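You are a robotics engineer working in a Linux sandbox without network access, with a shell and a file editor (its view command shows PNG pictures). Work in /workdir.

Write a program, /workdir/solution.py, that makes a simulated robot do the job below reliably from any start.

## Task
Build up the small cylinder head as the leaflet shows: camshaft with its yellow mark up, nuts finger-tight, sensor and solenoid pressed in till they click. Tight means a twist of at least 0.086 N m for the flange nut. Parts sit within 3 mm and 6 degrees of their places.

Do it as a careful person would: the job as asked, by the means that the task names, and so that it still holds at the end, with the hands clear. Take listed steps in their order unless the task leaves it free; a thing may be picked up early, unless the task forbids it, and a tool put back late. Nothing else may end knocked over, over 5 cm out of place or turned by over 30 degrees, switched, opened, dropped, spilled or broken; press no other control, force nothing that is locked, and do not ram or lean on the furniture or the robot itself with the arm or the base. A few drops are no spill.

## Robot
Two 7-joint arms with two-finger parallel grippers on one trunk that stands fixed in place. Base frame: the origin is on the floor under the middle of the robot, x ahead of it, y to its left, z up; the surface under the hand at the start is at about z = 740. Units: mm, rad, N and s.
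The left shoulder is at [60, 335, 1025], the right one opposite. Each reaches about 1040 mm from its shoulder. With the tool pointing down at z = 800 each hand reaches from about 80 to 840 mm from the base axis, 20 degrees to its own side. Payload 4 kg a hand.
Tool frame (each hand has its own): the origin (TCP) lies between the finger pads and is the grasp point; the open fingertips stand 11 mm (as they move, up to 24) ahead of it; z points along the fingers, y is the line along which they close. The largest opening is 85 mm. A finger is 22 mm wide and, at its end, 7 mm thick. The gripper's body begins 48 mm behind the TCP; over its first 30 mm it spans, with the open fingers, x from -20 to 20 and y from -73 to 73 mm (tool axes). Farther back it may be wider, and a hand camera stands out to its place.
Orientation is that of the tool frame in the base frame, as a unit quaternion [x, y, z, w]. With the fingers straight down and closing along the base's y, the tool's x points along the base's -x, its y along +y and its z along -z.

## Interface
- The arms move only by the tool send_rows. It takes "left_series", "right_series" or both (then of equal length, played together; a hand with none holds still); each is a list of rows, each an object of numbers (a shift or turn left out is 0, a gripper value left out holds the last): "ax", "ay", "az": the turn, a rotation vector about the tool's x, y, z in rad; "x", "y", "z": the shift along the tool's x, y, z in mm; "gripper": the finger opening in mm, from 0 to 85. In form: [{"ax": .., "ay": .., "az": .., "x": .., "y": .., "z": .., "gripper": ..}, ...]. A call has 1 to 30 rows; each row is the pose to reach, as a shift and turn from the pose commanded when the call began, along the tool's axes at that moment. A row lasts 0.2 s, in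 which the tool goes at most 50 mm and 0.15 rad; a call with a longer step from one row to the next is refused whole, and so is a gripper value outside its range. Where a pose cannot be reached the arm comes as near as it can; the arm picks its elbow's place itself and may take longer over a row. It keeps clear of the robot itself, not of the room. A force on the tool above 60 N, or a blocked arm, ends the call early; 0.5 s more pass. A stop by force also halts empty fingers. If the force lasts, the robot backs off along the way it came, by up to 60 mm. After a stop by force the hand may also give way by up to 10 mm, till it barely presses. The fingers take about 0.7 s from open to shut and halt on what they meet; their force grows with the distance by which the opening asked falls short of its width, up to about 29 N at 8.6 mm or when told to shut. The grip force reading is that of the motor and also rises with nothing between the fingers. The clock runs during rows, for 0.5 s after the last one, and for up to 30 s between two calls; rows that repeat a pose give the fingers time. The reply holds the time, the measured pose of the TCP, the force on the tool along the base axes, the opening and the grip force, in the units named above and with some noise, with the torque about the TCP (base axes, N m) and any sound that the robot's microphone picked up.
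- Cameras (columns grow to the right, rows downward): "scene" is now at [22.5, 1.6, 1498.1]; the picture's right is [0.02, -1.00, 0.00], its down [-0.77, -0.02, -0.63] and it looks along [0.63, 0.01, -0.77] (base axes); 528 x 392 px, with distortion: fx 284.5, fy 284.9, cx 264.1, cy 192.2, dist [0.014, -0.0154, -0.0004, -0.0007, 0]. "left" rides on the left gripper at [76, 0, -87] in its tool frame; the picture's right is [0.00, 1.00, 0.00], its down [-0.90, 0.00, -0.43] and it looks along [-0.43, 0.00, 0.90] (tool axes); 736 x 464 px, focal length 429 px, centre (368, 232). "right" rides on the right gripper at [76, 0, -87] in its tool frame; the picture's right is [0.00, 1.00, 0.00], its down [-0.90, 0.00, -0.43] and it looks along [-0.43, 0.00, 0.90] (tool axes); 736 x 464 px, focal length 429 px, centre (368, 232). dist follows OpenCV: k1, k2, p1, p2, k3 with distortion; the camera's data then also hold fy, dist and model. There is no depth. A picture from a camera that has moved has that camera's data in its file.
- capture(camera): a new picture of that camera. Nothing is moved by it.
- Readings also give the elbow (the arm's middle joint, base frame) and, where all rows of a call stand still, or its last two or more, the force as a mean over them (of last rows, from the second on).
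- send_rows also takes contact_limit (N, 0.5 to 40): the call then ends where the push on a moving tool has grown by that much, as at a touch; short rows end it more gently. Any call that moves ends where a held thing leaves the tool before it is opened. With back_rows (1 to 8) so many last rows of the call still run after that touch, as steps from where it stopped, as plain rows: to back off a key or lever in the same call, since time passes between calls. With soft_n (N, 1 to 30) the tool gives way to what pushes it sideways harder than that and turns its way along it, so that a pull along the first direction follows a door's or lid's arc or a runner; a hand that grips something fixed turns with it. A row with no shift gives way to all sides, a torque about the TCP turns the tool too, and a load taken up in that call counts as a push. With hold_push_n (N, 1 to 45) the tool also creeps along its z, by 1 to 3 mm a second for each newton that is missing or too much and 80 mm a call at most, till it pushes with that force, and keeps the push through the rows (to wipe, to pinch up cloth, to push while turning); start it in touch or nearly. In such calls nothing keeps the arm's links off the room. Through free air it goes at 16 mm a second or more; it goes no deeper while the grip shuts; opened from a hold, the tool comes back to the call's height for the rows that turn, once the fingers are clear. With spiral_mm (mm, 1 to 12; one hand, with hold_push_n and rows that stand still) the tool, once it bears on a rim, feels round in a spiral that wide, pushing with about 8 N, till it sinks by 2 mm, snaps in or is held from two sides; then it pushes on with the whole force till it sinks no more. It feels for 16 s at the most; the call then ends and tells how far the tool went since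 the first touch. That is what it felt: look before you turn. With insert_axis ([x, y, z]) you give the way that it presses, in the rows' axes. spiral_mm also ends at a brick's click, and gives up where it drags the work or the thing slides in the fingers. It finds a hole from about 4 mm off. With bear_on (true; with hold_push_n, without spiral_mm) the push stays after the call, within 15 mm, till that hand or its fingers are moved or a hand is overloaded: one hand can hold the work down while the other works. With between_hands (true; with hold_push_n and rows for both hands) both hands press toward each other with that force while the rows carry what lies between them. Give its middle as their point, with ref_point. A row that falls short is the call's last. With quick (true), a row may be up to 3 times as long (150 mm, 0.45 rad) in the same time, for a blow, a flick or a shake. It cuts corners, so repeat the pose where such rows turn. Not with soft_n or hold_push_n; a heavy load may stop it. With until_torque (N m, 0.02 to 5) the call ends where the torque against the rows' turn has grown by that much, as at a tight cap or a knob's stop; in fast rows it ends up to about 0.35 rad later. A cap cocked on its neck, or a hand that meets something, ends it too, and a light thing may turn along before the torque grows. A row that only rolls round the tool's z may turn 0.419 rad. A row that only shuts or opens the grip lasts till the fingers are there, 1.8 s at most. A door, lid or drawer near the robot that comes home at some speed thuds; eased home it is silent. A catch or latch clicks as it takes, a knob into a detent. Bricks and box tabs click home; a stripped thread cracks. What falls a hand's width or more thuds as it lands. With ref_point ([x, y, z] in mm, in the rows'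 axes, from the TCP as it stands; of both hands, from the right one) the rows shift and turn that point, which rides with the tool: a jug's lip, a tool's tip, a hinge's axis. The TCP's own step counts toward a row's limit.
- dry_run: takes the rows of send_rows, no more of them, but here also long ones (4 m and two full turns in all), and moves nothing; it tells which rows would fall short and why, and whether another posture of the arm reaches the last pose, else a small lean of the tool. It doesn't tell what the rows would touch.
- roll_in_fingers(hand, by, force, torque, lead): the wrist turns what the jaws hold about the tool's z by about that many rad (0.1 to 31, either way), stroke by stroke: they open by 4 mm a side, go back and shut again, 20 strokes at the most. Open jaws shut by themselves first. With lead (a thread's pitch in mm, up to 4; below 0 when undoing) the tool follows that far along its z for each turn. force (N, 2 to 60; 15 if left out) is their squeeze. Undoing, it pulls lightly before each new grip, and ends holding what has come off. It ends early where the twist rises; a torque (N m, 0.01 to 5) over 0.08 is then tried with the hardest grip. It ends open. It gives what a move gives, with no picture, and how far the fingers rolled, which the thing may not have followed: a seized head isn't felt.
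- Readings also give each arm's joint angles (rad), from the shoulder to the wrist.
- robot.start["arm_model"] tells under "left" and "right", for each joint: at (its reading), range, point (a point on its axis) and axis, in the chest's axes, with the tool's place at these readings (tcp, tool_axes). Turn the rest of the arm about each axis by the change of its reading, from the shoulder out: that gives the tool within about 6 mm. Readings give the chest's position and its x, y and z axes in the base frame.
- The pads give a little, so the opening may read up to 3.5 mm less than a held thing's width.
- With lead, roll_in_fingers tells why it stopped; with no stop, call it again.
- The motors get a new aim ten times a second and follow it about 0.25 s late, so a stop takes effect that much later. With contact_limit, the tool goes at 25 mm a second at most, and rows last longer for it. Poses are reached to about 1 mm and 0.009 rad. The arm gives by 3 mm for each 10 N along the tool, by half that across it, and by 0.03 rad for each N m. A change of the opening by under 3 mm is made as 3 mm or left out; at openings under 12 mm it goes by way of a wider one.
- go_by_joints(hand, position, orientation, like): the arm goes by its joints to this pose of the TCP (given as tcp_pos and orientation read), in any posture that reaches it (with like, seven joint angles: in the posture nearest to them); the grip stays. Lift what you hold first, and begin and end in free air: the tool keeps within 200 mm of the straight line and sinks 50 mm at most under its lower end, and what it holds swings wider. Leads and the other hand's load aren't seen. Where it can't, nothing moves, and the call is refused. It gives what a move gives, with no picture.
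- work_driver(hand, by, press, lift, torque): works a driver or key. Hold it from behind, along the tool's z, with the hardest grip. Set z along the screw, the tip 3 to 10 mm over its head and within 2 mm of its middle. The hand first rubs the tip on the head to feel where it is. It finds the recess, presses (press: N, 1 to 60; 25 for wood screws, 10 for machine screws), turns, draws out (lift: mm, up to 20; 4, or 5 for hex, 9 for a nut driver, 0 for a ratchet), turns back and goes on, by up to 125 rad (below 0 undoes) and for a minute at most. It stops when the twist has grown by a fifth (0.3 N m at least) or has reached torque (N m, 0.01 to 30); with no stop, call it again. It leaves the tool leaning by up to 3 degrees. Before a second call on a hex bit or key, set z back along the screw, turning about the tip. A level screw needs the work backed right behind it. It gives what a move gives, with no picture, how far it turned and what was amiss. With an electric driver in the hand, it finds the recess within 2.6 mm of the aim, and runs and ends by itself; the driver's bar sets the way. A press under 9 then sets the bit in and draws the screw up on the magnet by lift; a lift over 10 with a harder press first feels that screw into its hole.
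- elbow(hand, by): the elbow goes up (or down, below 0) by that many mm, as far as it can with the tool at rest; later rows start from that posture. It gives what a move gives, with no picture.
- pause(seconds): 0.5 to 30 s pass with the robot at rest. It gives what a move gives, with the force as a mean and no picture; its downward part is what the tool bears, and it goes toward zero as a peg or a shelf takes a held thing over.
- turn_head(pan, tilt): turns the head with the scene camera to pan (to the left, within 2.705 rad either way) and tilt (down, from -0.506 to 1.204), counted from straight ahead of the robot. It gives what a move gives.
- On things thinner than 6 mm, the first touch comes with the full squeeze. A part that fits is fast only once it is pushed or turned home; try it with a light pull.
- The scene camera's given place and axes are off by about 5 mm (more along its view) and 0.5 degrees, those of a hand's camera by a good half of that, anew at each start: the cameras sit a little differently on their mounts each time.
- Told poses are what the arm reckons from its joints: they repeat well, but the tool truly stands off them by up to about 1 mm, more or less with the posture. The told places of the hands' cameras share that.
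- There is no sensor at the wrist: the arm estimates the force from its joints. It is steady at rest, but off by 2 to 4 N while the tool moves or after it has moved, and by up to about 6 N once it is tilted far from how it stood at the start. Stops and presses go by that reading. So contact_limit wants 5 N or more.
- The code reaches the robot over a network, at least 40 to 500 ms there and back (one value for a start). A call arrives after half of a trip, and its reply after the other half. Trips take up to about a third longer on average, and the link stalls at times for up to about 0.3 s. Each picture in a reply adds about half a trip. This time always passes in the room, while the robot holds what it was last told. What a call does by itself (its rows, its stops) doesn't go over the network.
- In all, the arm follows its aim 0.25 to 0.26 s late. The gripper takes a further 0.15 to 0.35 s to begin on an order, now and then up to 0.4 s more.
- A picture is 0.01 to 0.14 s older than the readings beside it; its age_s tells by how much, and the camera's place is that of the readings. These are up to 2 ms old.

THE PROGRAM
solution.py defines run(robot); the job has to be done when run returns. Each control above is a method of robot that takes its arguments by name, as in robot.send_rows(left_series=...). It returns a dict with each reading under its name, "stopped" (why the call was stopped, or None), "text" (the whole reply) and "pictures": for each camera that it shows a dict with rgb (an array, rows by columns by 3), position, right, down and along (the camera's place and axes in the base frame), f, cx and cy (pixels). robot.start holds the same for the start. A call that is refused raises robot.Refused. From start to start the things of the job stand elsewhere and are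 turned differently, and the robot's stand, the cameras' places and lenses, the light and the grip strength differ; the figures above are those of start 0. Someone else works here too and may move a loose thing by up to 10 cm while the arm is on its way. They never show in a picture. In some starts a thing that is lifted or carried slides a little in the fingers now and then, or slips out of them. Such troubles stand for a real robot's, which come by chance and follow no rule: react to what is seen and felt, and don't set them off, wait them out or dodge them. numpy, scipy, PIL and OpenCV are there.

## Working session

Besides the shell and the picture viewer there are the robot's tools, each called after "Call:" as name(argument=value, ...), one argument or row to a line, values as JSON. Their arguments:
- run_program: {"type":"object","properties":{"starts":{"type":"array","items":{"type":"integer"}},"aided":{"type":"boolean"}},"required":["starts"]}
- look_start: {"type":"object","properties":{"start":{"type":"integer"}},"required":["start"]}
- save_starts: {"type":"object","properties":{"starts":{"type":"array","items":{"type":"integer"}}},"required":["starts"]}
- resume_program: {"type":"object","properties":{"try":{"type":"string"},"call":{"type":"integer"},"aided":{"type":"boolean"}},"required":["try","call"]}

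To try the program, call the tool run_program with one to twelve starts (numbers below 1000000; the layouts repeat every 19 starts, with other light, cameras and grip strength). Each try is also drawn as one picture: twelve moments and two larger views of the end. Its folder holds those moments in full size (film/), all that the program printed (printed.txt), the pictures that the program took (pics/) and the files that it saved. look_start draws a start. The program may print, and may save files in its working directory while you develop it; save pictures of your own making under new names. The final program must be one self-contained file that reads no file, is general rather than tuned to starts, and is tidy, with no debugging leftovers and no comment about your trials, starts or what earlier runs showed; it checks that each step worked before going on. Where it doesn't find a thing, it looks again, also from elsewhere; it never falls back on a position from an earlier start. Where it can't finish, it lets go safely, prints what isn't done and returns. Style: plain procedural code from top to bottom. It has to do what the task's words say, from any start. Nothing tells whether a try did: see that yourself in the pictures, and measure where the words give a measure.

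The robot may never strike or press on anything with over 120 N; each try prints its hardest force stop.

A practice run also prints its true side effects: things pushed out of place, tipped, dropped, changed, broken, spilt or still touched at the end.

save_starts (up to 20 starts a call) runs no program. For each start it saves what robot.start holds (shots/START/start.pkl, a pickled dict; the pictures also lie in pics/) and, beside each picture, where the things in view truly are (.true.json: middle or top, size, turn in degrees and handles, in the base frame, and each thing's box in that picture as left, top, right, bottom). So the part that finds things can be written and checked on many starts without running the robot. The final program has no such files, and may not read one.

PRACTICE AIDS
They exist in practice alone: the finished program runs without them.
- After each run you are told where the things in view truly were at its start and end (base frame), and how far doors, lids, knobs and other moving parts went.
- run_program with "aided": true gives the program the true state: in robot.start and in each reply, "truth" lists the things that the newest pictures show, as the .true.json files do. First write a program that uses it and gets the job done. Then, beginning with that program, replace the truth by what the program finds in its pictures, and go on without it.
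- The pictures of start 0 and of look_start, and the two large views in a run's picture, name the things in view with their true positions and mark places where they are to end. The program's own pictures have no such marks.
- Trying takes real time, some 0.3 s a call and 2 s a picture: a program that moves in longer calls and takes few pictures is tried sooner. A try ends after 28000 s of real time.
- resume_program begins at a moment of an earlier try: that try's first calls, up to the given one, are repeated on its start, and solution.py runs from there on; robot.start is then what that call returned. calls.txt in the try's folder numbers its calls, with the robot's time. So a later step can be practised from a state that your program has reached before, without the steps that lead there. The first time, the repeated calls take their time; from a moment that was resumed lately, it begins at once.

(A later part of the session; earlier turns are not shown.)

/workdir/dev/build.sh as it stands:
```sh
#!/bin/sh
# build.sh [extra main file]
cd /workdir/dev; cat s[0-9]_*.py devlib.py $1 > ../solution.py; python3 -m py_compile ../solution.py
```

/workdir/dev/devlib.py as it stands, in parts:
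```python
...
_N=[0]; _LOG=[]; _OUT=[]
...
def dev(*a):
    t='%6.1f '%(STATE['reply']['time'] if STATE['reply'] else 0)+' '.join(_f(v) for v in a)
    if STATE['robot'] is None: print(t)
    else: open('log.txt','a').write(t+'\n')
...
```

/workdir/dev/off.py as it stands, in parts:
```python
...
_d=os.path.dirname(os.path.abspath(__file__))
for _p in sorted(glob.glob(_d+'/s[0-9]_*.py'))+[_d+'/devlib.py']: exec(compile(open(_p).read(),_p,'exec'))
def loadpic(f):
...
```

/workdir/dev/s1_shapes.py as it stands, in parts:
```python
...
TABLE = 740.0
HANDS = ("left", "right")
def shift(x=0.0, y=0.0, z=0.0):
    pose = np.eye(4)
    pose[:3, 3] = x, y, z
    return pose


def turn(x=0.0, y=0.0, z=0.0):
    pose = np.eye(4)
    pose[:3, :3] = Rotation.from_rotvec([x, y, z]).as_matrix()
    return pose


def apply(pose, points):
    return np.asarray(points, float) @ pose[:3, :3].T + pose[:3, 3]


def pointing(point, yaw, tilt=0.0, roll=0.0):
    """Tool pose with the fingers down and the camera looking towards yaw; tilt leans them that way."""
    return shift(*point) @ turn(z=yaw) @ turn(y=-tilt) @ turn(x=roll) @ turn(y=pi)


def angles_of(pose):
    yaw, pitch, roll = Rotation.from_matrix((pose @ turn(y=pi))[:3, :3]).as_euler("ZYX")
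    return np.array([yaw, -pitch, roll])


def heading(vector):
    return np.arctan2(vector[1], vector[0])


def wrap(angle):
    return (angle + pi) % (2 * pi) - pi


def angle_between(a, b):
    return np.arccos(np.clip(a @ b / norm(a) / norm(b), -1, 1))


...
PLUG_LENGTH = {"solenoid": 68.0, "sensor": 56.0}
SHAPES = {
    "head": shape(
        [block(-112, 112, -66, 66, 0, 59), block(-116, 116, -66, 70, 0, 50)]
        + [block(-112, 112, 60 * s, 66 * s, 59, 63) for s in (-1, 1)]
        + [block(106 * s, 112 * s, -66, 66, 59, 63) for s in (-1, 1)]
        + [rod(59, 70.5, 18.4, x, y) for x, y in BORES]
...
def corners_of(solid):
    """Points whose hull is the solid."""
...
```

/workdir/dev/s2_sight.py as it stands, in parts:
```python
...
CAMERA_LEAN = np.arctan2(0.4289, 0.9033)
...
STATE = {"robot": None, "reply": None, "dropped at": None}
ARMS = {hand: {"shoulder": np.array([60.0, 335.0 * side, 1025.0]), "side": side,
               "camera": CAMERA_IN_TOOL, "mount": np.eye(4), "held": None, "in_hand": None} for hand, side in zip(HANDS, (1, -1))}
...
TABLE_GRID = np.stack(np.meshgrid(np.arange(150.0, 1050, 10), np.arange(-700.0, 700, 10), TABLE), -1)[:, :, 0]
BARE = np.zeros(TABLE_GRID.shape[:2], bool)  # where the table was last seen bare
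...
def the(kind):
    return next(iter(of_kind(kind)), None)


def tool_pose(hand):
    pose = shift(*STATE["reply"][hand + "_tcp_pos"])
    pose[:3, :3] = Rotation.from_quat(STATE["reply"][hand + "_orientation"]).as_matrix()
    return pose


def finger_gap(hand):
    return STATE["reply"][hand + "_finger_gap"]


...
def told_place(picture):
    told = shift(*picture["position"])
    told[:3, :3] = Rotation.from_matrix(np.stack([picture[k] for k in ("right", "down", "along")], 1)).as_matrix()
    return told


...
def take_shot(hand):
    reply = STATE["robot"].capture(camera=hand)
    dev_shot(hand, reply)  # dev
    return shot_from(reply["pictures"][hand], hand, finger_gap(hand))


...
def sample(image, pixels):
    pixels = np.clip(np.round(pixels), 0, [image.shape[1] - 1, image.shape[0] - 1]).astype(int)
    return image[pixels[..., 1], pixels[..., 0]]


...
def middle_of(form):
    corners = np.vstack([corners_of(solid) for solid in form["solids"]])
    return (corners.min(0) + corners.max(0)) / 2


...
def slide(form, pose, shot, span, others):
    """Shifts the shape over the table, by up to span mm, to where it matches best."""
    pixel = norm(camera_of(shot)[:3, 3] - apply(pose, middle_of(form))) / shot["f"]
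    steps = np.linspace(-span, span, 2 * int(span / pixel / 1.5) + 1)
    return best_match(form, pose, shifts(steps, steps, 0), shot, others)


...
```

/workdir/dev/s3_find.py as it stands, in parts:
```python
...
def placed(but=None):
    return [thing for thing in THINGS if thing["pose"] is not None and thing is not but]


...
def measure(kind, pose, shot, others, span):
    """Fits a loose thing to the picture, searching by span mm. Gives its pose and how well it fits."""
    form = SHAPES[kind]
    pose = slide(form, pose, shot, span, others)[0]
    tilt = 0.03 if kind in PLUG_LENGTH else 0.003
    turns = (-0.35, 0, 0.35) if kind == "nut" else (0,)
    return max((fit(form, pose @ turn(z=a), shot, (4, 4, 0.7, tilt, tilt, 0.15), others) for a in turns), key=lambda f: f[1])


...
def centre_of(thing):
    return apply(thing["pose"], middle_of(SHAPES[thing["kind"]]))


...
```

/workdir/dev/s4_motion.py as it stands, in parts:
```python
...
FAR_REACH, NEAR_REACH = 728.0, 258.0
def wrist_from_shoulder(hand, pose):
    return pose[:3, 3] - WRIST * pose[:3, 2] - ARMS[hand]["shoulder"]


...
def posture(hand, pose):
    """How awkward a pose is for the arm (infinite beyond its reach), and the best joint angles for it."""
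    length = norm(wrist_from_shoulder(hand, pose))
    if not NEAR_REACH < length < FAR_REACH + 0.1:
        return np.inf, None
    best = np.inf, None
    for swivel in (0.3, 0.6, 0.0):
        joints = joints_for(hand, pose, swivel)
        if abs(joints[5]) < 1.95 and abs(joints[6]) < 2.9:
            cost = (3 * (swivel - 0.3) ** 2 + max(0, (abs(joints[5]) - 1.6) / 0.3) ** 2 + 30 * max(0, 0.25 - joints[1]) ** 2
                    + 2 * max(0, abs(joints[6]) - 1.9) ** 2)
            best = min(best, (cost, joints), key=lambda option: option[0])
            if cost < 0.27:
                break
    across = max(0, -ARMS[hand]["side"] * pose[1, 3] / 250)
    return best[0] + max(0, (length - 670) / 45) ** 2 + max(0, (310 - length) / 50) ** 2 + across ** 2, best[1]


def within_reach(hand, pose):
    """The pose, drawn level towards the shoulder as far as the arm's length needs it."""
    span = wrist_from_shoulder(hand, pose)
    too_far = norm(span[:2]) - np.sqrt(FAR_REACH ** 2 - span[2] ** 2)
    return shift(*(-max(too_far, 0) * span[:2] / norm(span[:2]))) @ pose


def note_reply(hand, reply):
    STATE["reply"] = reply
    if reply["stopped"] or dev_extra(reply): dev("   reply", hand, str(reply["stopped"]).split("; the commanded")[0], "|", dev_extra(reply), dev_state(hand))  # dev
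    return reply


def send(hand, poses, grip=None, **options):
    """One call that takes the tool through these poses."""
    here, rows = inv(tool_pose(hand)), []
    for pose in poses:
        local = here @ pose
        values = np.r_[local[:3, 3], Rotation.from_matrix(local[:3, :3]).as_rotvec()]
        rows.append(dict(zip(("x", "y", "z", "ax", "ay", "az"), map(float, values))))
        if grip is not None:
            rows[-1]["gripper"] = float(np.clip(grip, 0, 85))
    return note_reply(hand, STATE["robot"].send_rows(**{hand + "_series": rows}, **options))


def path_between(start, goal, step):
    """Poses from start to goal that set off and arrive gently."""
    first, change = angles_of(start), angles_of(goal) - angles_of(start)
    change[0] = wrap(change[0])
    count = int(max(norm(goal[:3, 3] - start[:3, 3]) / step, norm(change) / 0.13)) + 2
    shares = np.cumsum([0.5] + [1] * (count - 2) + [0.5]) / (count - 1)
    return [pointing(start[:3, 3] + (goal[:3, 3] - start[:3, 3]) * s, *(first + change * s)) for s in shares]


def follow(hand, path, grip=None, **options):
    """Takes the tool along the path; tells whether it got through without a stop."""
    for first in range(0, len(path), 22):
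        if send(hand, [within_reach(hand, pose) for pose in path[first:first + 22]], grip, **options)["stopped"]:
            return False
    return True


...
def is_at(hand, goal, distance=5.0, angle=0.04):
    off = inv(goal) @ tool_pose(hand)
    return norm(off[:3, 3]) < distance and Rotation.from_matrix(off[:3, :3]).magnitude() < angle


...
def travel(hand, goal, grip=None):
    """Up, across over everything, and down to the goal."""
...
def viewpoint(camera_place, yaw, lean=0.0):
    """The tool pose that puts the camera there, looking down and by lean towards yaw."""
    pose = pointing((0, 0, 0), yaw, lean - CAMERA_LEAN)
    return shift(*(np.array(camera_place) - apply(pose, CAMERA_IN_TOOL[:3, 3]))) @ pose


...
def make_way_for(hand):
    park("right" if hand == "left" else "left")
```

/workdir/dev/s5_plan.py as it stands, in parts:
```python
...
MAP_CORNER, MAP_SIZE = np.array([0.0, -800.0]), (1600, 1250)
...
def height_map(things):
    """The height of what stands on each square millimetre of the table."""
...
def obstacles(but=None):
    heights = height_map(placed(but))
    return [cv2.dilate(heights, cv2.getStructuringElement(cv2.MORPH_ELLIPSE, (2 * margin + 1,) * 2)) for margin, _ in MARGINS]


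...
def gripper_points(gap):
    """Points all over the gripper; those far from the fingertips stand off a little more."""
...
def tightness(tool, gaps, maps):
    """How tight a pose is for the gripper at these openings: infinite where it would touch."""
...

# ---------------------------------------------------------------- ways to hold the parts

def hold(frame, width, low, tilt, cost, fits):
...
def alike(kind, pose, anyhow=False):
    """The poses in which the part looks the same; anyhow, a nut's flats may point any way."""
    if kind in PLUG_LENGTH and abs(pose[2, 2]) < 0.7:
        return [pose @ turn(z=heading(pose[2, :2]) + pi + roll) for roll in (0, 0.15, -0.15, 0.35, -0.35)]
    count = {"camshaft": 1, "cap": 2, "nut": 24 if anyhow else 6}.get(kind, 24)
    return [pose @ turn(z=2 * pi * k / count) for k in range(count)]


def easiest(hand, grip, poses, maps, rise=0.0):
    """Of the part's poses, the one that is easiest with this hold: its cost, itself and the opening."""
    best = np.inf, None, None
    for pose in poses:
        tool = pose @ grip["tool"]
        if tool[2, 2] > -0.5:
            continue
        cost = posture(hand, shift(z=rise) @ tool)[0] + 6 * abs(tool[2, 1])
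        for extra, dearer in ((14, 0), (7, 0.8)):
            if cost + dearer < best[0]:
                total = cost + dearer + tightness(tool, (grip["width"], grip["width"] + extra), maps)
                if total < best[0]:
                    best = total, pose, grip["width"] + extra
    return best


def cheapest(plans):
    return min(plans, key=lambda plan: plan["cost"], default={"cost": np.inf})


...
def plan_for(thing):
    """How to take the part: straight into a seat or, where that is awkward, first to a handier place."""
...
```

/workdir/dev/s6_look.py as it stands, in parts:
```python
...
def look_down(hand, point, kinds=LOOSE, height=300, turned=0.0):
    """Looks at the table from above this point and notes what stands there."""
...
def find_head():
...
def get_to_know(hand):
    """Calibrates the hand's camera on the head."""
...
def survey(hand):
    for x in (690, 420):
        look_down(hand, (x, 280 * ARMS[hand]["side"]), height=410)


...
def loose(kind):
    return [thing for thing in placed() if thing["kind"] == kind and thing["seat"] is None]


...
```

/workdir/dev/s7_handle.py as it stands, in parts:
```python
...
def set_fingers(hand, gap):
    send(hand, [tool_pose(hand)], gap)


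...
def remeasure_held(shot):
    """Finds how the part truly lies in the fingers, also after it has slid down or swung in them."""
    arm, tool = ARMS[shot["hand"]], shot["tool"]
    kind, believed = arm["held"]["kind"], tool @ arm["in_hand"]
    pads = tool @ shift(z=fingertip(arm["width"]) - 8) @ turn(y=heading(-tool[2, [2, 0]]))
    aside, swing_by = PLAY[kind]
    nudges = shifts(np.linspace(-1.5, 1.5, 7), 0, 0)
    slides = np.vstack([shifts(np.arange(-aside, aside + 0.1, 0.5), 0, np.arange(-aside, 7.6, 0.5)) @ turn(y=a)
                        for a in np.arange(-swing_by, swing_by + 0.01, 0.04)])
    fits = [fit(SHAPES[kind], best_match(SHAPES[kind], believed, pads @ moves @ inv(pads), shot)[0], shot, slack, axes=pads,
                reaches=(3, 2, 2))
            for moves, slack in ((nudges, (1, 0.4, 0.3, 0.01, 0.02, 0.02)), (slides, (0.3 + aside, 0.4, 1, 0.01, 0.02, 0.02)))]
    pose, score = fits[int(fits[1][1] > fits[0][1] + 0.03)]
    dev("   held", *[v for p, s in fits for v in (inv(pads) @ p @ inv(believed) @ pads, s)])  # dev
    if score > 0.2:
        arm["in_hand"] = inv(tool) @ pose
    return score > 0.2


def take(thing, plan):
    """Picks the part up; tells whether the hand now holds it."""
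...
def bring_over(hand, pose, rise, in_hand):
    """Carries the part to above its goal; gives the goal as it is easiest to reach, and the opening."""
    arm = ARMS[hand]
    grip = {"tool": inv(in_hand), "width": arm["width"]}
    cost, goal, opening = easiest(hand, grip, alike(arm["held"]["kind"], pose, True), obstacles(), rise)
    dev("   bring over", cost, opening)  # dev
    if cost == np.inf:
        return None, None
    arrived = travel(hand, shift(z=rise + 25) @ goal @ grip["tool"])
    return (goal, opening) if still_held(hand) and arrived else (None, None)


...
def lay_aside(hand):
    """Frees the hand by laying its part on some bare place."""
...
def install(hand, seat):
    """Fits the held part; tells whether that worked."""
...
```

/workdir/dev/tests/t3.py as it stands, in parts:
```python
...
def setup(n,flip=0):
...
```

```bash
cd /workdir/dev; python3 - <<'E'
def sub(f,a,b,new):
    s=open(f).read(); i=s.index(a); j=s.index(b,i) if b else len(s); open(f,'w').write(s[:i]+new+s[j:])
def rep(f,a,b):
    s=open(f).read(); assert a in s,a; open(f,'w').write(s.replace(a,b))
open('ed.py','w').write('''def sub(f,a,b,new):
    s=open(f).read(); i=s.index(a); j=s.index(b,i) if b else len(s); open(f,'w').write(s[:i]+new+s[j:])
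def rep(f,a,b):
    s=open(f).read(); assert a in s,a; open(f,'w').write(s.replace(a,b))
''')
sub('s4_motion.py','def send(','def path_between','''def rows_for(hand, poses, grip=None):
    here, rows = inv(tool_pose(hand)), []
    for pose in poses:
        local = here @ pose
        values = np.r_[local[:3, 3], Rotation.from_matrix(local[:3, :3]).as_rotvec()]
        rows.append(dict(zip(("x", "y", "z", "ax", "ay", "az"), map(float, values))))
        if grip is not None:
            rows[-1]["gripper"] = float(np.clip(grip, 0, 85))
    return {hand + "_series": rows}


def send(hand, poses, grip=None, **options):
    """One call that takes the tool through these poses."""
    return note_reply(hand, STATE["robot"].send_rows(**rows_for(hand, poses, grip), **options))


''')
rep('s4_motion.py','''    length = norm(wrist_from_shoulder(hand, pose))
    if not NEAR_REACH < length < FAR_REACH + 0.1:
''','''    span = wrist_from_shoulder(hand, pose)
    length, across = norm(span), max(0, *(-ARMS[hand]["side"] * y for y in (pose[1, 3], span[1] + ARMS[hand]["shoulder"][1])))
    if not NEAR_REACH < length < FAR_REACH + 0.1 or across > 320:
''')
rep('s4_motion.py','''    across = max(0, -ARMS[hand]["side"] * pose[1, 3] / 250)
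''','')
rep('s4_motion.py','+ across ** 2, best[1]','+ (across / 220) ** 2, best[1]')
rep('s5_plan.py','''# ---------------------------------------------------------------- ways to hold the parts
''','''# ---------------------------------------------------------------- carrying

CARRY_FLOOR, CARRY_ROOM, CARRY_STEP = 22, 12, 17.0


def way_round(start, goal):
    """The corner of the way from start to goal that keeps over bare table and off its edge."""
    table = np.zeros(BARE.shape, np.uint8)
    cv2.fillConvexPoly(table, cv2.convexHull(cv2.findNonZero(np.uint8(BARE))), 1)
    from_edge = cv2.distanceTransform(table, cv2.DIST_L2, 5) * 10
    heights = cv2.dilate(sample(height_map(placed()), TABLE_GRID[..., :2] - MAP_CORNER), np.ones((5, 5), np.uint8))
    risks = 1 + heights / 10 + np.maximum(90 - from_edge, 0) / 10
    corners, shares = TABLE_GRID[..., :2].reshape(-1, 2), np.linspace(0, 1, 60)[:, None, None]
    costs = sum(sample(risks, (end + (corners - end) * shares - corners[0]) / 10).mean(0) * norm(corners - end, axis=1)
                for end in (start, goal))
    return corners[costs.argmin()]


@cache
def surface_points(kind):
    return np.vstack([SHAPES[kind]["edges"][:, :3]] + [corners_of(solid) for solid in SHAPES[kind]["solids"]])


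def low_path(hand, goal, corner, long_turn):
    """Poses by way of the corner on which hand and part pass just clear of all that stands there."""
    start, arm = tool_pose(hand), ARMS[hand]
    first, change = angles_of(start), angles_of(goal) - angles_of(start)
    change[0] = wrap(change[0]) - long_turn * np.copysign(2 * pi, wrap(change[0]))
    stops = np.array([start[:2, 3], corner, goal[:2, 3]])
    lengths = np.cumsum(np.r_[0, norm(np.diff(stops, axis=0), axis=1) + 0.01])
    shares = np.linspace(0, 1, int(max(lengths[-1] / CARRY_STEP, norm(change) / 0.11)) + 2)
    poses = [pointing([np.interp(s * lengths[-1], lengths, stops[:, k]) for k in (0, 1)], *(first + change * s)) for s in shares]
    points = np.vstack([gripper_points(arm["width"]), apply(arm["in_hand"], surface_points(arm["held"]["kind"]))])
    heights = TABLE + CARRY_ROOM + np.maximum(obstacles()[-1], CARRY_FLOOR)
    needed = np.array([(sample(heights, at[:, :2] - MAP_CORNER) - at[:, 2]).max() for at in (apply(pose, points) for pose in poses)])
    needed[[0, -1]] = np.maximum(needed[[0, -1]], [start[2, 3], goal[2, 3]])
    rows_apart = np.abs(np.subtract.outer(range(len(poses)), range(len(poses))))
    poses = [shift(z=z) @ pose for z, pose in zip((needed - 20 * np.maximum(rows_apart - 1, 0)).max(1), poses)]
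    return path_between(start, poses[0], CARRY_STEP) + poses[1:] + path_between(poses[-1], goal, CARRY_STEP)


def carry(hand, goal):
    """Takes the held part to the goal, gently and low; high over everything only where the arm can't go that way."""
    ends = tool_pose(hand)[:2, 3], goal[:2, 3]
    for corner in (way_round(*ends), np.mean(ends, 0)):
        paths = [low_path(hand, goal, corner, long_turn) for long_turn in (0, 1)]
        for path in sorted(paths, key=lambda path: sum(0.3 + min(posture(hand, pose)[0], 20) for pose in path)):
            if "fall short" not in STATE["robot"].dry_run(**rows_for(hand, path[::1 + len(path) // 28] + [goal]))["text"]:
                dev("   carry", len(path), corner, "top", max(pose[2, 3] for pose in path) - goal[2, 3], "worst", max(posture(hand, pose)[0] for pose in path))  # dev
                if dev_drop(hand, path): return False  # dev
                return follow(hand, path) and is_at(hand, goal, 12, 0.06)
    dev("   HIGH CARRY")  # dev
    return travel(hand, goal)


# ---------------------------------------------------------------- ways to hold the parts
''')
rep('s5_plan.py','def easiest(hand, grip, poses, maps, rise=0.0):','def easiest(hand, grip, poses, maps, rise=0.0, coming_from=None):')
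rep('s5_plan.py','''        for extra, dearer in''','''        if coming_from is not None:
            cost += 0.15 * angle_between(tool[:3, 1], coming_from[:3, 1])
        for extra, dearer in''')
rep('s7_handle.py','obstacles(), rise)','obstacles(), rise, tool_pose(hand))')
rep('s7_handle.py','arrived = travel(hand, shift(z=rise + 25) @ goal @ grip["tool"])','arrived = carry(hand, shift(z=rise + 18) @ goal @ grip["tool"])')
rep('s7_handle.py','''    pose, score = fits[int(fits[1][1] > fits[0][1] + 0.03)]''','''    pose, score = fits[int(fits[1][1] > max(fits[0][1] + 0.03, 0.38))]''')
rep('s7_handle.py','''    if score > 0.2:
        arm["in_hand"] = inv(tool) @ pose
    return score > 0.2''','''    if score > 0.33:
        arm["in_hand"] = inv(tool) @ pose
    return max(fits[0][1], fits[1][1]) > 0.18''')
rep('s3_find.py','''    pose = slide(form, pose, shot, span, others)[0]
    tilt = 0.03 if kind in PLUG_LENGTH else 0.003
''','''    middle = shift(*apply(pose, middle_of(form)))
    pose = max((slide(form, middle @ turn(z=a) @ inv(middle) @ pose, shot, span, others)
                for a in ((-0.06, -0.03, 0, 0.03, 0.06) if kind == "camshaft" else (0,))), key=lambda f: f[1])[0]
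    tilt = 0.03 if kind in PLUG_LENGTH else 0.003
''')
open('devlib.py','a').write('''
_DROP={'at':None}
def dev_drop(hand,path):
    f=_DROP['at']
    k=f(hand,path) if f else None
    if k is None: return False
    k=int(np.clip(k,0,len(path)-1)); a=max(0,k-8)
    if a and not follow(hand,path[:a]): return True
    seg=(path+[path[-1]]*3)[a:k+3]; rows=rows_for(hand,seg); w=min(85,finger_gap(hand)+9)
    for r in rows[hand+'_series'][max(0,k-a-1):]: r['gripper']=w
    dev('DEVDROP',ARMS[hand]['held']['kind'],k,len(path),path[k]@ARMS[hand]['in_hand'])
    note_reply(hand,STATE['robot'].send_rows(**rows)); set_fingers(hand,w)
    return True
''')
E
cat > ex7.py <<'E'
_KIND={'small cylinder head':'head','bucket tappet':'tappet','short camshaft':'camshaft','camshaft bearing cap':'cap','flange nut':'nut','cam sensor':'sensor','oil solenoid':'solenoid','sensor stand':'stand','camshaft rest':'rest','leaflet':'leaflet'}
def look_round(point):
    hand = min(HANDS, key=lambda h: posture(h, pointing(np.add(point, [0, 0, 150]), pi))[0] - 0.1 * ARMS[h]["side"] * np.sign(point[1]))
    outwards, maps, shots = heading(np.array(point[:2]) - ARMS[hand]["shoulder"][:2]), obstacles(), []
    make_way_for(hand)
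    for yaw in outwards + pi + np.array([-2.3, -0.8, 0.8, 2.3]):
        for distance in (250, 290, 340, 400):
            view = viewpoint(point + distance * np.array([-np.sin(CAMERA_LEAN) * np.cos(yaw), -np.sin(CAMERA_LEAN) * np.sin(yaw), np.cos(CAMERA_LEAN)]), yaw, CAMERA_LEAN)
            if tightness(shift(z=-25) @ within_reach(hand, view), (85,), maps) == 0:
                break
        travel(hand, view, 85)
        shots.append(take_shot(hand))
    return shots
def run(robot):
    STATE.update(robot=robot, reply=robot.start)
    for hand in HANDS: ARMS[hand]["camera"] = inv(tool_pose(hand)) @ told_place(robot.start["pictures"][hand])
    rng=np.random.default_rng(int(abs(robot.start['left_tcp_pos'][0]*10+robot.start['right_tcp_pos'][1]*1000)))
    find_head()
    for hand in HANDS: get_to_know(hand); survey(hand)
    gone=[]; cases=[]
    def over_head(hand,path):
        H=inv(the('head')['pose']); ks=[k for k,p in enumerate(path) if (np.abs(apply(H,(p@ARMS[hand]['in_hand'])[:3,3])[:2])<[112,66]).all()]
        return rng.choice(ks[:-2] or ks)
    def over_table(hand,path):
        H=inv(the('head')['pose']); ks=[k for k,p in enumerate(path) if not (np.abs(apply(H,(p@ARMS[hand]['in_hand'])[:3,3])[:2])<[125,80]).all()]
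        return rng.choice(ks[-6:] if rng.random()<0.5 else ks) if ks else 0
    def one(kind,where):
        c=[t for t in loose(kind) if all(norm(centre_of(t)[:2]-g[:2])>25 for g in gone)]
        plans=[{**plan_for(t),'thing':t} for t in c]; plan=cheapest(p for p in plans if p.get('seat') is not None)
        if plan['cost']==np.inf: return dev('SKIP',kind)
        _DROP['at']=where; STATE['dropped at']=None
        if not take(plan['thing'],plan): return dev('NOT TAKEN',kind)
        before=[np.array(t['centre']) for e in _LOG for t in e['truth'] if _KIND[t['name']]==kind]
        install(plan['hand'],plan['seat']); _DROP['at']=None; lay_aside(plan['hand'])
        if STATE['dropped at'] is None: return
        place=STATE['dropped at']; n=_N[0]
        look_down(plan['hand'],place,(),380)
        new=[t for t in _LOG[-1]['truth'] if _KIND[t['name']]==kind and all(norm(t['centre']-b)>1.5 for b in before)]
        dev('LANDED',kind,'from',place,[(t['centre'],t['yaw'],t['tilt']) for t in new])
        if not new: return
        at=np.array(new[0]['centre']); gone.append(at)
        aim=np.r_[place[:2],TABLE+75] if at[2]>TABLE+55 else np.r_[at[:2]+rng.normal(0,4,2),TABLE+12]
        look_round(aim)
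        cases.append(dict(kind=kind,first=n,place=place,aim=aim,at=at)); _pk.dump(cases,open('cases.pkl','wb'))
    mode=rng.integers(3); dev('MODE',mode)
    T,Hd=over_table,over_head
    todo={0:[('nut',T),('nut',T),('cap',T),('cap',T),('tappet',T),('tappet',None),('tappet',Hd),('tappet',Hd),('sensor',T),('camshaft',T)],
          1:[('tappet',T),('tappet',None),('camshaft',None),('cap',None),('cap',None),('nut',Hd),('nut',Hd),('nut',Hd),('nut',Hd),('sensor',Hd),('solenoid',Hd)],
          2:[('solenoid',T),('nut',T),('tappet',T),('tappet',Hd)]+([('camshaft',None),('cap',Hd),('cap',Hd),('sensor',Hd)] if rng.random()<0.6 else [('tappet',Hd),('camshaft',Hd)])}[mode]
    for kind,where in todo:
        try: one(kind,where)
        except Exception: dev(_tb.format_exc())
E
./build.sh ex7.py
python3 - <<'E'
import sys; sys.path.insert(0,'/workdir/dev'); sys.path.insert(0,'/workdir/dev/tests')
import off
from t3 import *
setup(0)
t=loose('tappet')[0]; p=plan_for(t); h=p['hand']; tool=shift(z=45)@p['pick']@p['grip']['tool']
STATE['reply']={'time':0,h+'_tcp_pos':tool[:3,3],h+'_orientation':Rotation.from_matrix(tool[:3,:3]).as_quat()}
ARMS[h].update(held=t,in_hand=inv(p['grip']['tool']),width=30); t['pose']=None
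c,g,o=easiest(h,p['grip'],alike('tappet',the('head')['pose']@p['seat'],True),obstacles(),14,tool)
goal=shift(z=32)@g@p['grip']['tool']; t0=time.time(); c=way_round(tool[:2,3],goal[:2,3]); P=low_path(h,goal,c,0); print(time.time()-t0,c)
print(np.array([np.r_[q[:3,3],angles_of(q)[0]] for q in P]).round(1))
E
```

```text
0.09368753433227539 [400. -10.]
[[ 604.  -207.   824.1   -1.4]
 [ 604.  -207.   824.1   -1.4]
 [ 592.  -195.4  824.1   -1.5]
 [ 580.  -183.8  813.1   -1.5]
 [ 567.9 -172.2  813.1   -1.6]
 [ 555.9 -160.6  813.1   -1.7]
 [ 543.9 -148.9  814.1   -1.7]
 [ 531.9 -137.3  815.1   -1.8]
 [ 519.8 -125.7  815.1   -1.9]
 [ 507.8 -114.1  815.1   -2. ]
 [ 495.8 -102.5  815.1   -2. ]
 [ 483.8  -90.9  815.1   -2.1]
 [ 471.7  -79.3  815.1   -2.2]
 [ 459.7  -67.7  813.1   -2.3]
 [ 447.7  -56.   813.1   -2.3]
 [ 435.7  -44.4  813.1   -2.4]
 [ 423.6  -32.8  813.1   -2.5]
 [ 411.6  -21.2  813.1   -2.5]
 [ 400.5   -9.7  813.1   -2.6]
 [ 414.8   -1.1  821.1   -2.7]
 [ 429.1    7.5  841.1   -2.8]
 [ 443.5   16.1  854.1   -2.8]
 [ 457.8   24.7  861.1   -2.9]
 [ 472.1   33.4  870.1   -3. ]
 [ 486.4   42.   890.1   -3.1]
 [ 500.8   50.6  890.1   -3.1]
 [ 500.8   50.6  884.9   -3.1]
 [ 500.8   50.6  874.4   -3.1]
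 [ 500.8   50.6  869.1   -3.1]]
```

Call:
run_program(
  starts=[200,201,202,203,204,205,206,207,208,209],
  aided=true,
)

```text
start 200: the program ran to its end; ended at 697 s after 341 calls; force stops 0; side effects: none; picture: runs/012_start200/film.png
truly, at the start (base frame, mm): small cylinder head middle [556.0, 127.0, 804.0], turned 177.0 degrees; bucket tappet middle [544.0, -166.0, 752.0], turned 127.0 degrees; bucket tappet middle [791.0, -140.0, 752.0], turned 169.0 degrees; bucket tappet middle [702.0, -126.0, 752.0], turned -9.0 degrees; bucket tappet middle [453.0, -86.0, 752.0], turned 150.0 degrees; short camshaft middle [605.0, 454.0, 785.0], turned -82.0 degrees; camshaft bearing cap middle [561.0, 255.0, 750.0], turned 90.0 degrees; camshaft bearing cap middle [467.0, 376.0, 750.0], turned -175.0 degrees; flange nut middle [553.0, -258.0, 746.0], turned 47.0 degrees; flange nut middle [504.0, 1.0, 746.0], turned 129.0 degrees; flange nut middle [374.0, -200.0, 746.0], turned 52.0 degrees; flange nut middle [357.0, -97.0, 746.0], turned -171.0 degrees; cam sensor middle [418.0, -277.0, 752.0], turned -160.0 degrees; oil solenoid middle [573.0, -91.0, 752.0], turned -148.0 degrees; sensor stand middle [618.0, -156.0, 755.0], turned -90.0 degrees
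truly, at the end (base frame, mm): small cylinder head middle [556.0, 127.0, 804.0], turned 177.0 degrees; bucket tappet middle [791.0, -140.0, 752.0], turned 169.0 degrees; bucket tappet middle [702.0, -126.0, 752.0], turned -9.0 degrees; bucket tappet middle [453.0, -86.0, 752.0], turned 156.0 degrees; short camshaft middle [571.0, 112.0, 839.0], turned 177.0 degrees; camshaft bearing cap middle [501.0, 116.0, 849.0], turned 177.0 degrees; camshaft bearing cap middle [611.0, 110.0, 849.0], turned 178.0 degrees; flange nut middle [501.0, 74.0, 809.0], turned 33.0 degrees; flange nut middle [578.0, 80.0, 804.0], turned 134.0 degrees; flange nut middle [471.0, 85.0, 805.0], turned 91.0 degrees; flange nut middle [511.0, 33.0, 748.0], turned -118.0 degrees; cam sensor middle [392.0, 197.0, 752.0], turned 39.0 degrees; oil solenoid middle [573.0, -91.0, 752.0], turned -148.0 degrees; camshaft rest middle [607.0, 439.0, 763.0], turned -81.0 degrees

start 201: the program ran to its end; ended at 562 s after 242 calls; force stops 0; side effects: none; picture: runs/012_start201/film.png
truly, at the start (base frame, mm): small cylinder head middle [495.0, -17.0, 804.0], turned -80.0 degrees; bucket tappet middle [353.0, 184.0, 752.0], turned 160.0 degrees; bucket tappet middle [536.0, -350.0, 752.0], turned -90.0 degrees; bucket tappet middle [625.0, -262.0, 752.0], turned 31.0 degrees; bucket tappet middle [464.0, -407.0, 752.0], turned -46.0 degrees; short camshaft middle [405.0, 339.0, 785.0], turned -119.0 degrees; camshaft bearing cap middle [356.0, 51.0, 750.0], turned 29.0 degrees; camshaft bearing cap middle [586.0, 157.0, 750.0], turned 96.0 degrees; flange nut middle [487.0, -306.0, 746.0], turned 155.0 degrees; flange nut middle [405.0, -337.0, 746.0], turned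 47.0 degrees; flange nut middle [431.0, -266.0, 746.0], turned -147.0 degrees; flange nut middle [586.0, -422.0, 746.0], turned 77.0 degrees; cam sensor middle [304.0, -100.0, 752.0], turned 110.0 degrees; oil solenoid middle [511.0, -514.0, 752.0], turned -24.0 degrees; sensor stand middle [560.0, -243.0, 755.0], turned -86.0 degrees; camshaft rest middle [398.0, 326.0, 763.0], turned -119.0 degrees
truly, at the end (base frame, mm): small cylinder head middle [495.0, -17.0, 804.0], turned -80.0 degrees; bucket tappet middle [494.0, 128.0, 752.0], turned -177.0 degrees; bucket tappet middle [474.0, -223.0, 755.0], turned -104.0 degrees; bucket tappet middle [565.0, -137.0, 755.0], turned -91.0 degrees; bucket tappet middle [514.0, -43.0, 810.0], turned -51.0 degrees; short camshaft middle [598.0, 30.0, 758.0], turned -86.0 degrees; camshaft bearing cap middle [409.0, 123.0, 749.0], turned 25.0 degrees; camshaft bearing cap middle [586.0, 157.0, 750.0], turned 96.0 degrees; flange nut middle [487.0, -306.0, 746.0], turned 155.0 degrees; flange nut middle [405.0, -337.0, 746.0], turned 47.0 degrees; flange nut middle [431.0, -266.0, 746.0], turned -147.0 degrees; flange nut middle [586.0, -422.0, 746.0], turned 77.0 degrees; cam sensor middle [304.0, -100.0, 752.0], turned 110.0 degrees; oil solenoid middle [511.0, -514.0, 752.0], turned -24.0 degrees; leaflet middle [794.0, 49.0, 849.0], turned -85.0 degrees; camshaft rest middle [397.0, 326.0, 763.0], turned -118.0 degrees

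start 202: the program ran to its end; ended at 412 s after 205 calls; force stops 0; side effects: none; picture: runs/012_start202/film.png
truly, at the start (base frame, mm): small cylinder head middle [613.0, 90.0, 804.0], turned 80.0 degrees; bucket tappet middle [481.0, -166.0, 752.0], turned -120.0 degrees; bucket tappet middle [364.0, -88.0, 752.0], turned 116.0 degrees; bucket tappet middle [595.0, -300.0, 752.0], turned -115.0 degrees; bucket tappet middle [449.0, -83.0, 752.0], turned -11.0 degrees; short camshaft middle [721.0, 417.0, 785.0], turned -103.0 degrees; camshaft bearing cap middle [685.0, 255.0, 750.0], turned -106.0 degrees; camshaft bearing cap middle [537.0, 406.0, 750.0], turned 13.0 degrees; flange nut middle [648.0, -80.0, 746.0], turned 92.0 degrees; flange nut middle [527.0, 171.0, 746.0], turned 170.0 degrees; flange nut middle [420.0, -182.0, 746.0], turned 109.0 degrees; flange nut middle [332.0, -241.0, 746.0], turned -3.0 degrees; cam sensor middle [399.0, 17.0, 752.0], turned 124.0 degrees; oil solenoid middle [490.0, 114.0, 752.0], turned 53.0 degrees; sensor stand middle [577.0, -156.0, 755.0], turned -104.0 degrees
truly, at the end (base frame, mm): small cylinder head middle [613.0, 90.0, 804.0], turned 80.0 degrees; bucket tappet middle [703.0, -79.0, 755.0], turned -33.0 degrees; bucket tappet middle [583.0, 13.0, 819.0], turned 14.0 degrees; bucket tappet middle [669.0, -123.0, 755.0], turned -99.0 degrees; bucket tappet middle [449.0, -83.0, 752.0], turned -11.0 degrees; short camshaft middle [600.0, 81.0, 846.0], turned 82.0 degrees; camshaft bearing cap middle [685.0, 255.0, 750.0], turned -106.0 degrees; camshaft bearing cap middle [537.0, 406.0, 750.0], turned 13.0 degrees; flange nut middle [655.0, -77.0, 746.0], turned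 89.0 degrees; flange nut middle [527.0, 171.0, 746.0], turned 170.0 degrees; flange nut middle [394.0, -11.0, 748.0], turned 25.0 degrees; flange nut middle [332.0, -241.0, 746.0], turned -3.0 degrees; cam sensor middle [399.0, 17.0, 752.0], turned 124.0 degrees; oil solenoid middle [490.0, 114.0, 752.0], turned 53.0 degrees; leaflet middle [862.0, -37.0, 849.0], turned -105.0 degrees; sensor stand middle [576.0, -159.0, 755.0], turned -104.0 degrees

start 203: the program ran to its end; ended at 451 s after 225 calls; force stops 0; side effects: none; picture: runs/012_start203/film.png
truly, at the start (base frame, mm): small cylinder head middle [604.0, -36.0, 804.0], turned -76.0 degrees; bucket tappet middle [785.0, -331.0, 752.0], turned -142.0 degrees; bucket tappet middle [478.0, -343.0, 752.0], turned -26.0 degrees; bucket tappet middle [561.0, -205.0, 752.0], turned -178.0 degrees; bucket tappet middle [496.0, -154.0, 752.0], turned -136.0 degrees; short camshaft middle [504.0, 231.0, 785.0], turned -86.0 degrees; camshaft bearing cap middle [597.0, 186.0, 750.0], turned 121.0 degrees; camshaft bearing cap middle [409.0, -18.0, 750.0], turned -86.0 degrees; flange nut middle [450.0, -271.0, 746.0], turned -13.0 degrees; flange nut middle [476.0, -59.0, 746.0], turned -8.0 degrees; flange nut middle [616.0, -426.0, 746.0], turned -87.0 degrees; flange nut middle [532.0, -482.0, 746.0], turned -154.0 degrees; cam sensor middle [421.0, -207.0, 752.0], turned -83.0 degrees; oil solenoid middle [604.0, -295.0, 758.0], turned 42.0 degrees; sensor stand middle [622.0, -300.0, 755.0], turned -101.0 degrees; camshaft rest middle [505.0, 216.0, 763.0], turned -86.0 degrees
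truly, at the end (base frame, mm): small cylinder head middle [605.0, -37.0, 804.0], turned -77.0 degrees; bucket tappet middle [785.0, -331.0, 752.0], turned -142.0 degrees; bucket tappet middle [465.0, -211.0, 752.0], turned -44.0 degrees; bucket tappet middle [593.0, -45.0, 813.0], turned 42.0 degrees; bucket tappet middle [573.0, -11.0, 813.0], turned -112.0 degrees; short camshaft middle [615.0, -18.0, 839.0], turned -77.0 degrees; camshaft bearing cap middle [597.0, 186.0, 750.0], turned 121.0 degrees; camshaft bearing cap middle [409.0, -18.0, 750.0], turned -86.0 degrees; flange nut middle [542.0, -163.0, 748.0], turned 22.0 degrees; flange nut middle [476.0, -59.0, 746.0], turned -8.0 degrees; flange nut middle [616.0, -426.0, 746.0], turned -87.0 degrees; flange nut middle [532.0, -482.0, 746.0], turned -154.0 degrees; cam sensor middle [422.0, -217.0, 752.0], turned -83.0 degrees; oil solenoid middle [604.0, -295.0, 758.0], turned 42.0 degrees; leaflet middle [871.0, -44.0, 849.0], turned -81.0 degrees; camshaft rest middle [503.0, 216.0, 763.0], turned -86.0 degrees

start 204: the program ran to its end; ended at 641 s after 323 calls; force stops 0; side effects: none; picture: runs/012_start204/film.png
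truly, at the start (base frame, mm): small cylinder head middle [607.0, 159.0, 804.0], turned -135.0 degrees; bucket tappet middle [689.0, 11.0, 752.0], turned 120.0 degrees; bucket tappet middle [622.0, -53.0, 752.0], turned 57.0 degrees; bucket tappet middle [619.0, -315.0, 752.0], turned 135.0 degrees; bucket tappet middle [733.0, -191.0, 752.0], turned -116.0 degrees; short camshaft middle [694.0, 450.0, 785.0], turned -94.0 degrees; camshaft bearing cap middle [462.0, 385.0, 750.0], turned -151.0 degrees; camshaft bearing cap middle [507.0, 309.0, 750.0], turned 95.0 degrees; flange nut middle [708.0, -313.0, 746.0], turned 122.0 degrees; flange nut middle [551.0, -307.0, 746.0], turned -4.0 degrees; flange nut middle [888.0, -213.0, 746.0], turned -165.0 degrees; flange nut middle [689.0, -69.0, 746.0], turned 116.0 degrees; cam sensor middle [762.0, -42.0, 753.0], turned 61.0 degrees; oil solenoid middle [787.0, 135.0, 752.0], turned 12.0 degrees; camshaft rest middle [693.0, 435.0, 763.0], turned -94.0 degrees; sensor stand middle [805.0, -109.0, 755.0], turned -73.0 degrees
truly, at the end (base frame, mm): small cylinder head middle [607.0, 159.0, 804.0], turned -135.0 degrees; bucket tappet middle [691.0, 10.0, 752.0], turned 120.0 degrees; bucket tappet middle [560.0, 92.0, 810.0], turned -18.0 degrees; bucket tappet middle [599.0, -228.0, 752.0], turned 142.0 degrees; bucket tappet middle [733.0, -191.0, 752.0], turned -116.0 degrees; short camshaft middle [628.0, 159.0, 839.0], turned -135.0 degrees; camshaft bearing cap middle [656.0, 187.0, 849.0], turned -135.0 degrees; camshaft bearing cap middle [579.0, 110.0, 849.0], turned 45.0 degrees; cam sensor middle [528.0, 108.0, 830.0], turned 157.0 degrees; oil solenoid middle [787.0, 135.0, 752.0], turned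 12.0 degrees; camshaft rest middle [692.0, 435.0, 763.0], turned -94.0 degrees

start 205: the program ran to its end; ended at 683 s after 333 calls; force stops 0; side effects: none; picture: runs/012_start205/film.png
truly, at the start (base frame, mm): small cylinder head middle [474.0, 125.0, 804.0], turned 85.0 degrees; bucket tappet middle [330.0, -106.0, 752.0], turned -52.0 degrees; bucket tappet middle [367.0, 144.0, 752.0], turned -94.0 degrees; bucket tappet middle [349.0, -306.0, 752.0], turned 124.0 degrees; bucket tappet middle [460.0, -171.0, 752.0], turned 84.0 degrees; short camshaft middle [409.0, 417.0, 785.0], turned -106.0 degrees; camshaft bearing cap middle [284.0, 337.0, 750.0], turned 25.0 degrees; camshaft bearing cap middle [662.0, 344.0, 750.0], turned -176.0 degrees; flange nut middle [471.0, -261.0, 746.0], turned 72.0 degrees; flange nut middle [443.0, -113.0, 746.0], turned 21.0 degrees; flange nut middle [584.0, -313.0, 746.0], turned -154.0 degrees; flange nut middle [581.0, -157.0, 746.0], turned -127.0 degrees; cam sensor middle [389.0, -34.0, 752.0], turned 103.0 degrees; oil solenoid middle [584.0, -37.0, 752.0], turned 12.0 degrees; sensor stand middle [520.0, -174.0, 755.0], turned -91.0 degrees; camshaft rest middle [405.0, 403.0, 763.0], turned -106.0 degrees
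truly, at the end (base frame, mm): small cylinder head middle [474.0, 125.0, 804.0], turned 85.0 degrees; bucket tappet middle [330.0, -106.0, 752.0], turned -52.0 degrees; bucket tappet middle [359.0, -2.0, 752.0], turned -62.0 degrees; bucket tappet middle [349.0, -306.0, 752.0], turned 124.0 degrees; bucket tappet middle [453.0, 46.0, 810.0], turned 79.0 degrees; flange nut middle [538.0, -103.0, 747.0], turned -52.0 degrees; cam sensor middle [389.0, -34.0, 752.0], turned 103.0 degrees; sensor stand middle [520.0, -174.0, 755.0], turned -91.0 degrees

start 206: the program ran to its end; ended at 353 s after 171 calls; force stops 0; side effects: none; picture: runs/012_start206/film.png
truly, at the start (base frame, mm): small cylinder head middle [533.0, -32.0, 804.0], turned -78.0 degrees; bucket tappet middle [419.0, -12.0, 752.0], turned -177.0 degrees; bucket tappet middle [727.0, -297.0, 752.0], turned -84.0 degrees; bucket tappet middle [541.0, -315.0, 752.0], turned 43.0 degrees; bucket tappet middle [446.0, -362.0, 752.0], turned -140.0 degrees; short camshaft middle [449.0, 294.0, 785.0], turned -90.0 degrees; camshaft bearing cap middle [676.0, 354.0, 750.0], turned 136.0 degrees; camshaft bearing cap middle [595.0, 159.0, 750.0], turned -142.0 degrees; flange nut middle [714.0, -206.0, 746.0], turned 97.0 degrees; flange nut middle [435.0, -317.0, 746.0], turned -144.0 degrees; flange nut middle [664.0, -100.0, 746.0], turned -9.0 degrees; flange nut middle [695.0, -422.0, 746.0], turned 97.0 degrees; cam sensor middle [530.0, -224.0, 752.0], turned -10.0 degrees; oil solenoid middle [481.0, -234.0, 752.0], turned 111.0 degrees; camshaft rest middle [449.0, 279.0, 763.0], turned -90.0 degrees; sensor stand middle [648.0, -284.0, 755.0], turned -83.0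 degrees
truly, at the end (base frame, mm):

start 207: the program ran to its end; ended at 468 s after 229 calls; force stops 0; side effects: none; picture: runs/012_start207/film.png
truly, at the start (base frame, mm): small cylinder head middle [545.0, 65.0, 804.0], turned -92.0 degrees; bucket tappet middle [649.0, 0.0, 752.0], turned 74.0 degrees; bucket tappet middle [392.0, 130.0, 752.0], turned -75.0 degrees; bucket tappet middle [358.0, -251.0, 752.0], turned -141.0 degrees; bucket tappet middle [566.0, -436.0, 752.0], turned -23.0 degrees; short camshaft middle [619.0, 376.0, 785.0], turned -93.0 degrees; camshaft bearing cap middle [498.0, 248.0, 750.0], turned 7.0 degrees; camshaft bearing cap middle [548.0, 449.0, 750.0], turned -173.0 degrees; flange nut middle [431.0, 19.0, 746.0], turned -84.0 degrees; flange nut middle [504.0, -97.0, 746.0], turned 130.0 degrees; flange nut middle [637.0, -46.0, 746.0], turned 111.0 degrees; flange nut middle [358.0, -202.0, 746.0], turned -49.0 degrees; cam sensor middle [598.0, -188.0, 758.0], turned -92.0 degrees; oil solenoid middle [483.0, -261.0, 752.0], turned -78.0 degrees; sensor stand middle [611.0, -185.0, 755.0], turned -98.0 degrees; camshaft rest middle [619.0, 361.0, 763.0], turned -93.0 degrees
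truly, at the end (base frame, mm): small cylinder head middle [545.0, 65.0, 804.0], turned -92.0 degrees; bucket tappet middle [649.0, 0.0, 752.0], turned 74.0 degrees; bucket tappet middle [396.0, 130.0, 752.0], turned -78.0 degrees; bucket tappet middle [557.0, -16.0, 810.0], turned -9.0 degrees; bucket tappet middle [566.0, -436.0, 752.0], turned -23.0 degrees; short camshaft middle [619.0, 376.0, 785.0], turned -93.0 degrees; camshaft bearing cap middle [498.0, 248.0, 750.0], turned 7.0 degrees; camshaft bearing cap middle [562.0, 120.0, 849.0], turned 88.0 degrees; flange nut middle [497.0, 114.0, 804.0], turned -78.0 degrees; flange nut middle [637.0, -46.0, 746.0], turned 111.0 degrees; flange nut middle [586.0, -44.0, 810.0], turned -47.0 degrees; cam sensor middle [598.0, -188.0, 758.0], turned -92.0 degrees; oil solenoid middle [483.0, -261.0, 752.0], turned -78.0 degrees; sensor stand middle [611.0, -185.0, 755.0], turned -98.0 degrees; leaflet middle [871.0, 28.0, 849.0], turned -92.0 degrees; camshaft rest middle [619.0, 361.0, 763.0], turned -93.0 degrees

start 208: the program ran to its end; ended at 562 s after 265 calls; force stops 0; side effects: none; picture: runs/012_start208/film.png
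truly, at the start (base frame, mm): small cylinder head middle [566.0, 85.0, 804.0], turned 77.0 degrees; bucket tappet middle [563.0, -155.0, 752.0], turned -150.0 degrees; bucket tappet middle [503.0, -178.0, 752.0], turned 71.0 degrees; bucket tappet middle [505.0, -377.0, 752.0], turned 129.0 degrees; bucket tappet middle [673.0, -324.0, 752.0], turned -147.0 degrees; short camshaft middle [614.0, 381.0, 785.0], turned -82.0 degrees; camshaft bearing cap middle [489.0, 327.0, 750.0], turned -94.0 degrees; camshaft bearing cap middle [501.0, 465.0, 750.0], turned 34.0 degrees; flange nut middle [619.0, -96.0, 746.0], turned 32.0 degrees; flange nut middle [636.0, -132.0, 746.0], turned -69.0 degrees; flange nut middle [525.0, -88.0, 746.0], turned 124.0 degrees; flange nut middle [836.0, -284.0, 746.0], turned -51.0 degrees; cam sensor middle [709.0, 161.0, 752.0], turned -74.0 degrees; oil solenoid middle [527.0, -290.0, 752.0], turned -6.0 degrees; camshaft rest middle [616.0, 366.0, 763.0], turned -82.0 degrees; sensor stand middle [711.0, -198.0, 755.0], turned -82.0 degrees
truly, at the end (base frame, mm): small cylinder head middle [566.0, 85.0, 804.0], turned 77.0 degrees; bucket tappet middle [107.0, -183.0, 61.0], turned -143.0 degrees; bucket tappet middle [503.0, -178.0, 752.0], turned 71.0 degrees; bucket tappet middle [555.0, -113.0, 752.0], turned -136.0 degrees; bucket tappet middle [534.0, 9.0, 810.0], turned -138.0 degrees; short camshaft middle [549.0, 73.0, 839.0], turned 77.0 degrees; camshaft bearing cap middle [489.0, 327.0, 750.0], turned -94.0 degrees; camshaft bearing cap middle [501.0, 465.0, 750.0], turned 34.0 degrees; flange nut middle [619.0, -96.0, 746.0], turned 32.0 degrees; flange nut middle [636.0, -132.0, 746.0], turned -69.0 degrees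; flange nut middle [602.0, -75.0, 746.0], turned 101.0 degrees; cam sensor middle [709.0, 161.0, 752.0], turned -74.0 degrees; oil solenoid middle [607.0, 70.0, 835.0], turned 115.0 degrees; sensor stand middle [711.0, -198.0, 755.0], turned -82.0 degrees; camshaft rest middle [614.0, 366.0, 763.0], turned -82.0 degrees; leaflet middle [912.0, 6.0, 849.0], turned -80.0 degrees

start 209: the program ran to its end; ended at 608 s after 324 calls; force stops 0; side effects: none; picture: runs/012_start209/film.png
truly, at the start (base frame, mm): small cylinder head middle [582.0, 38.0, 804.0], turned 1.0 degrees; bucket tappet middle [604.0, -207.0, 752.0], turned -79.0 degrees; bucket tappet middle [508.0, -107.0, 752.0], turned -90.0 degrees; bucket tappet middle [559.0, -481.0, 752.0], turned -10.0 degrees; bucket tappet middle [449.0, -309.0, 752.0], turned -23.0 degrees; short camshaft middle [730.0, 272.0, 785.0], turned -99.0 degrees; camshaft bearing cap middle [609.0, 449.0, 750.0], turned 16.0 degrees; camshaft bearing cap middle [598.0, 325.0, 750.0], turned 151.0 degrees; flange nut middle [524.0, -268.0, 746.0], turned -171.0 degrees; flange nut middle [559.0, -178.0, 746.0], turned -172.0 degrees; flange nut middle [436.0, -177.0, 746.0], turned 21.0 degrees; cam sensor middle [813.0, -236.0, 752.0], turned 34.0 degrees; oil solenoid middle [572.0, -103.0, 752.0], turned -152.0 degrees; sensor stand middle [660.0, -241.0, 755.0], turned -99.0 degrees
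truly, at the end (base frame, mm): small cylinder head middle [582.0, 38.0, 804.0], turned 1.0 degrees; bucket tappet middle [604.0, -207.0, 752.0], turned -79.0 degrees; bucket tappet middle [508.0, -107.0, 752.0], turned -90.0 degrees; bucket tappet middle [466.0, -110.0, 752.0], turned 56.0 degrees; bucket tappet middle [501.0, 51.0, 810.0], turned 8.0 degrees; short camshaft middle [567.0, 51.0, 839.0], turned 1.0 degrees; camshaft bearing cap middle [527.0, 51.0, 849.0], turned 1.0 degrees; camshaft bearing cap middle [637.0, 53.0, 849.0], turned -180.0 degrees; flange nut middle [524.0, -49.0, 748.0], turned 160.0 degrees; flange nut middle [504.0, 4.0, 805.0], turned -174.0 degrees; flange nut middle [536.0, 9.0, 805.0], turned -162.0 degrees; flange nut middle [542.0, -110.0, 747.0], turned 127.0 degrees; cam sensor middle [813.0, -236.0, 752.0], turned 34.0 degrees; oil solenoid middle [571.0, -104.0, 752.0], turned -150.0 degrees; sensor stand middle [660.0, -241.0, 755.0], turned -99.0 degrees; camshaft rest middle [727.0, 257.0, 763.0], turned -99.0 degrees
```

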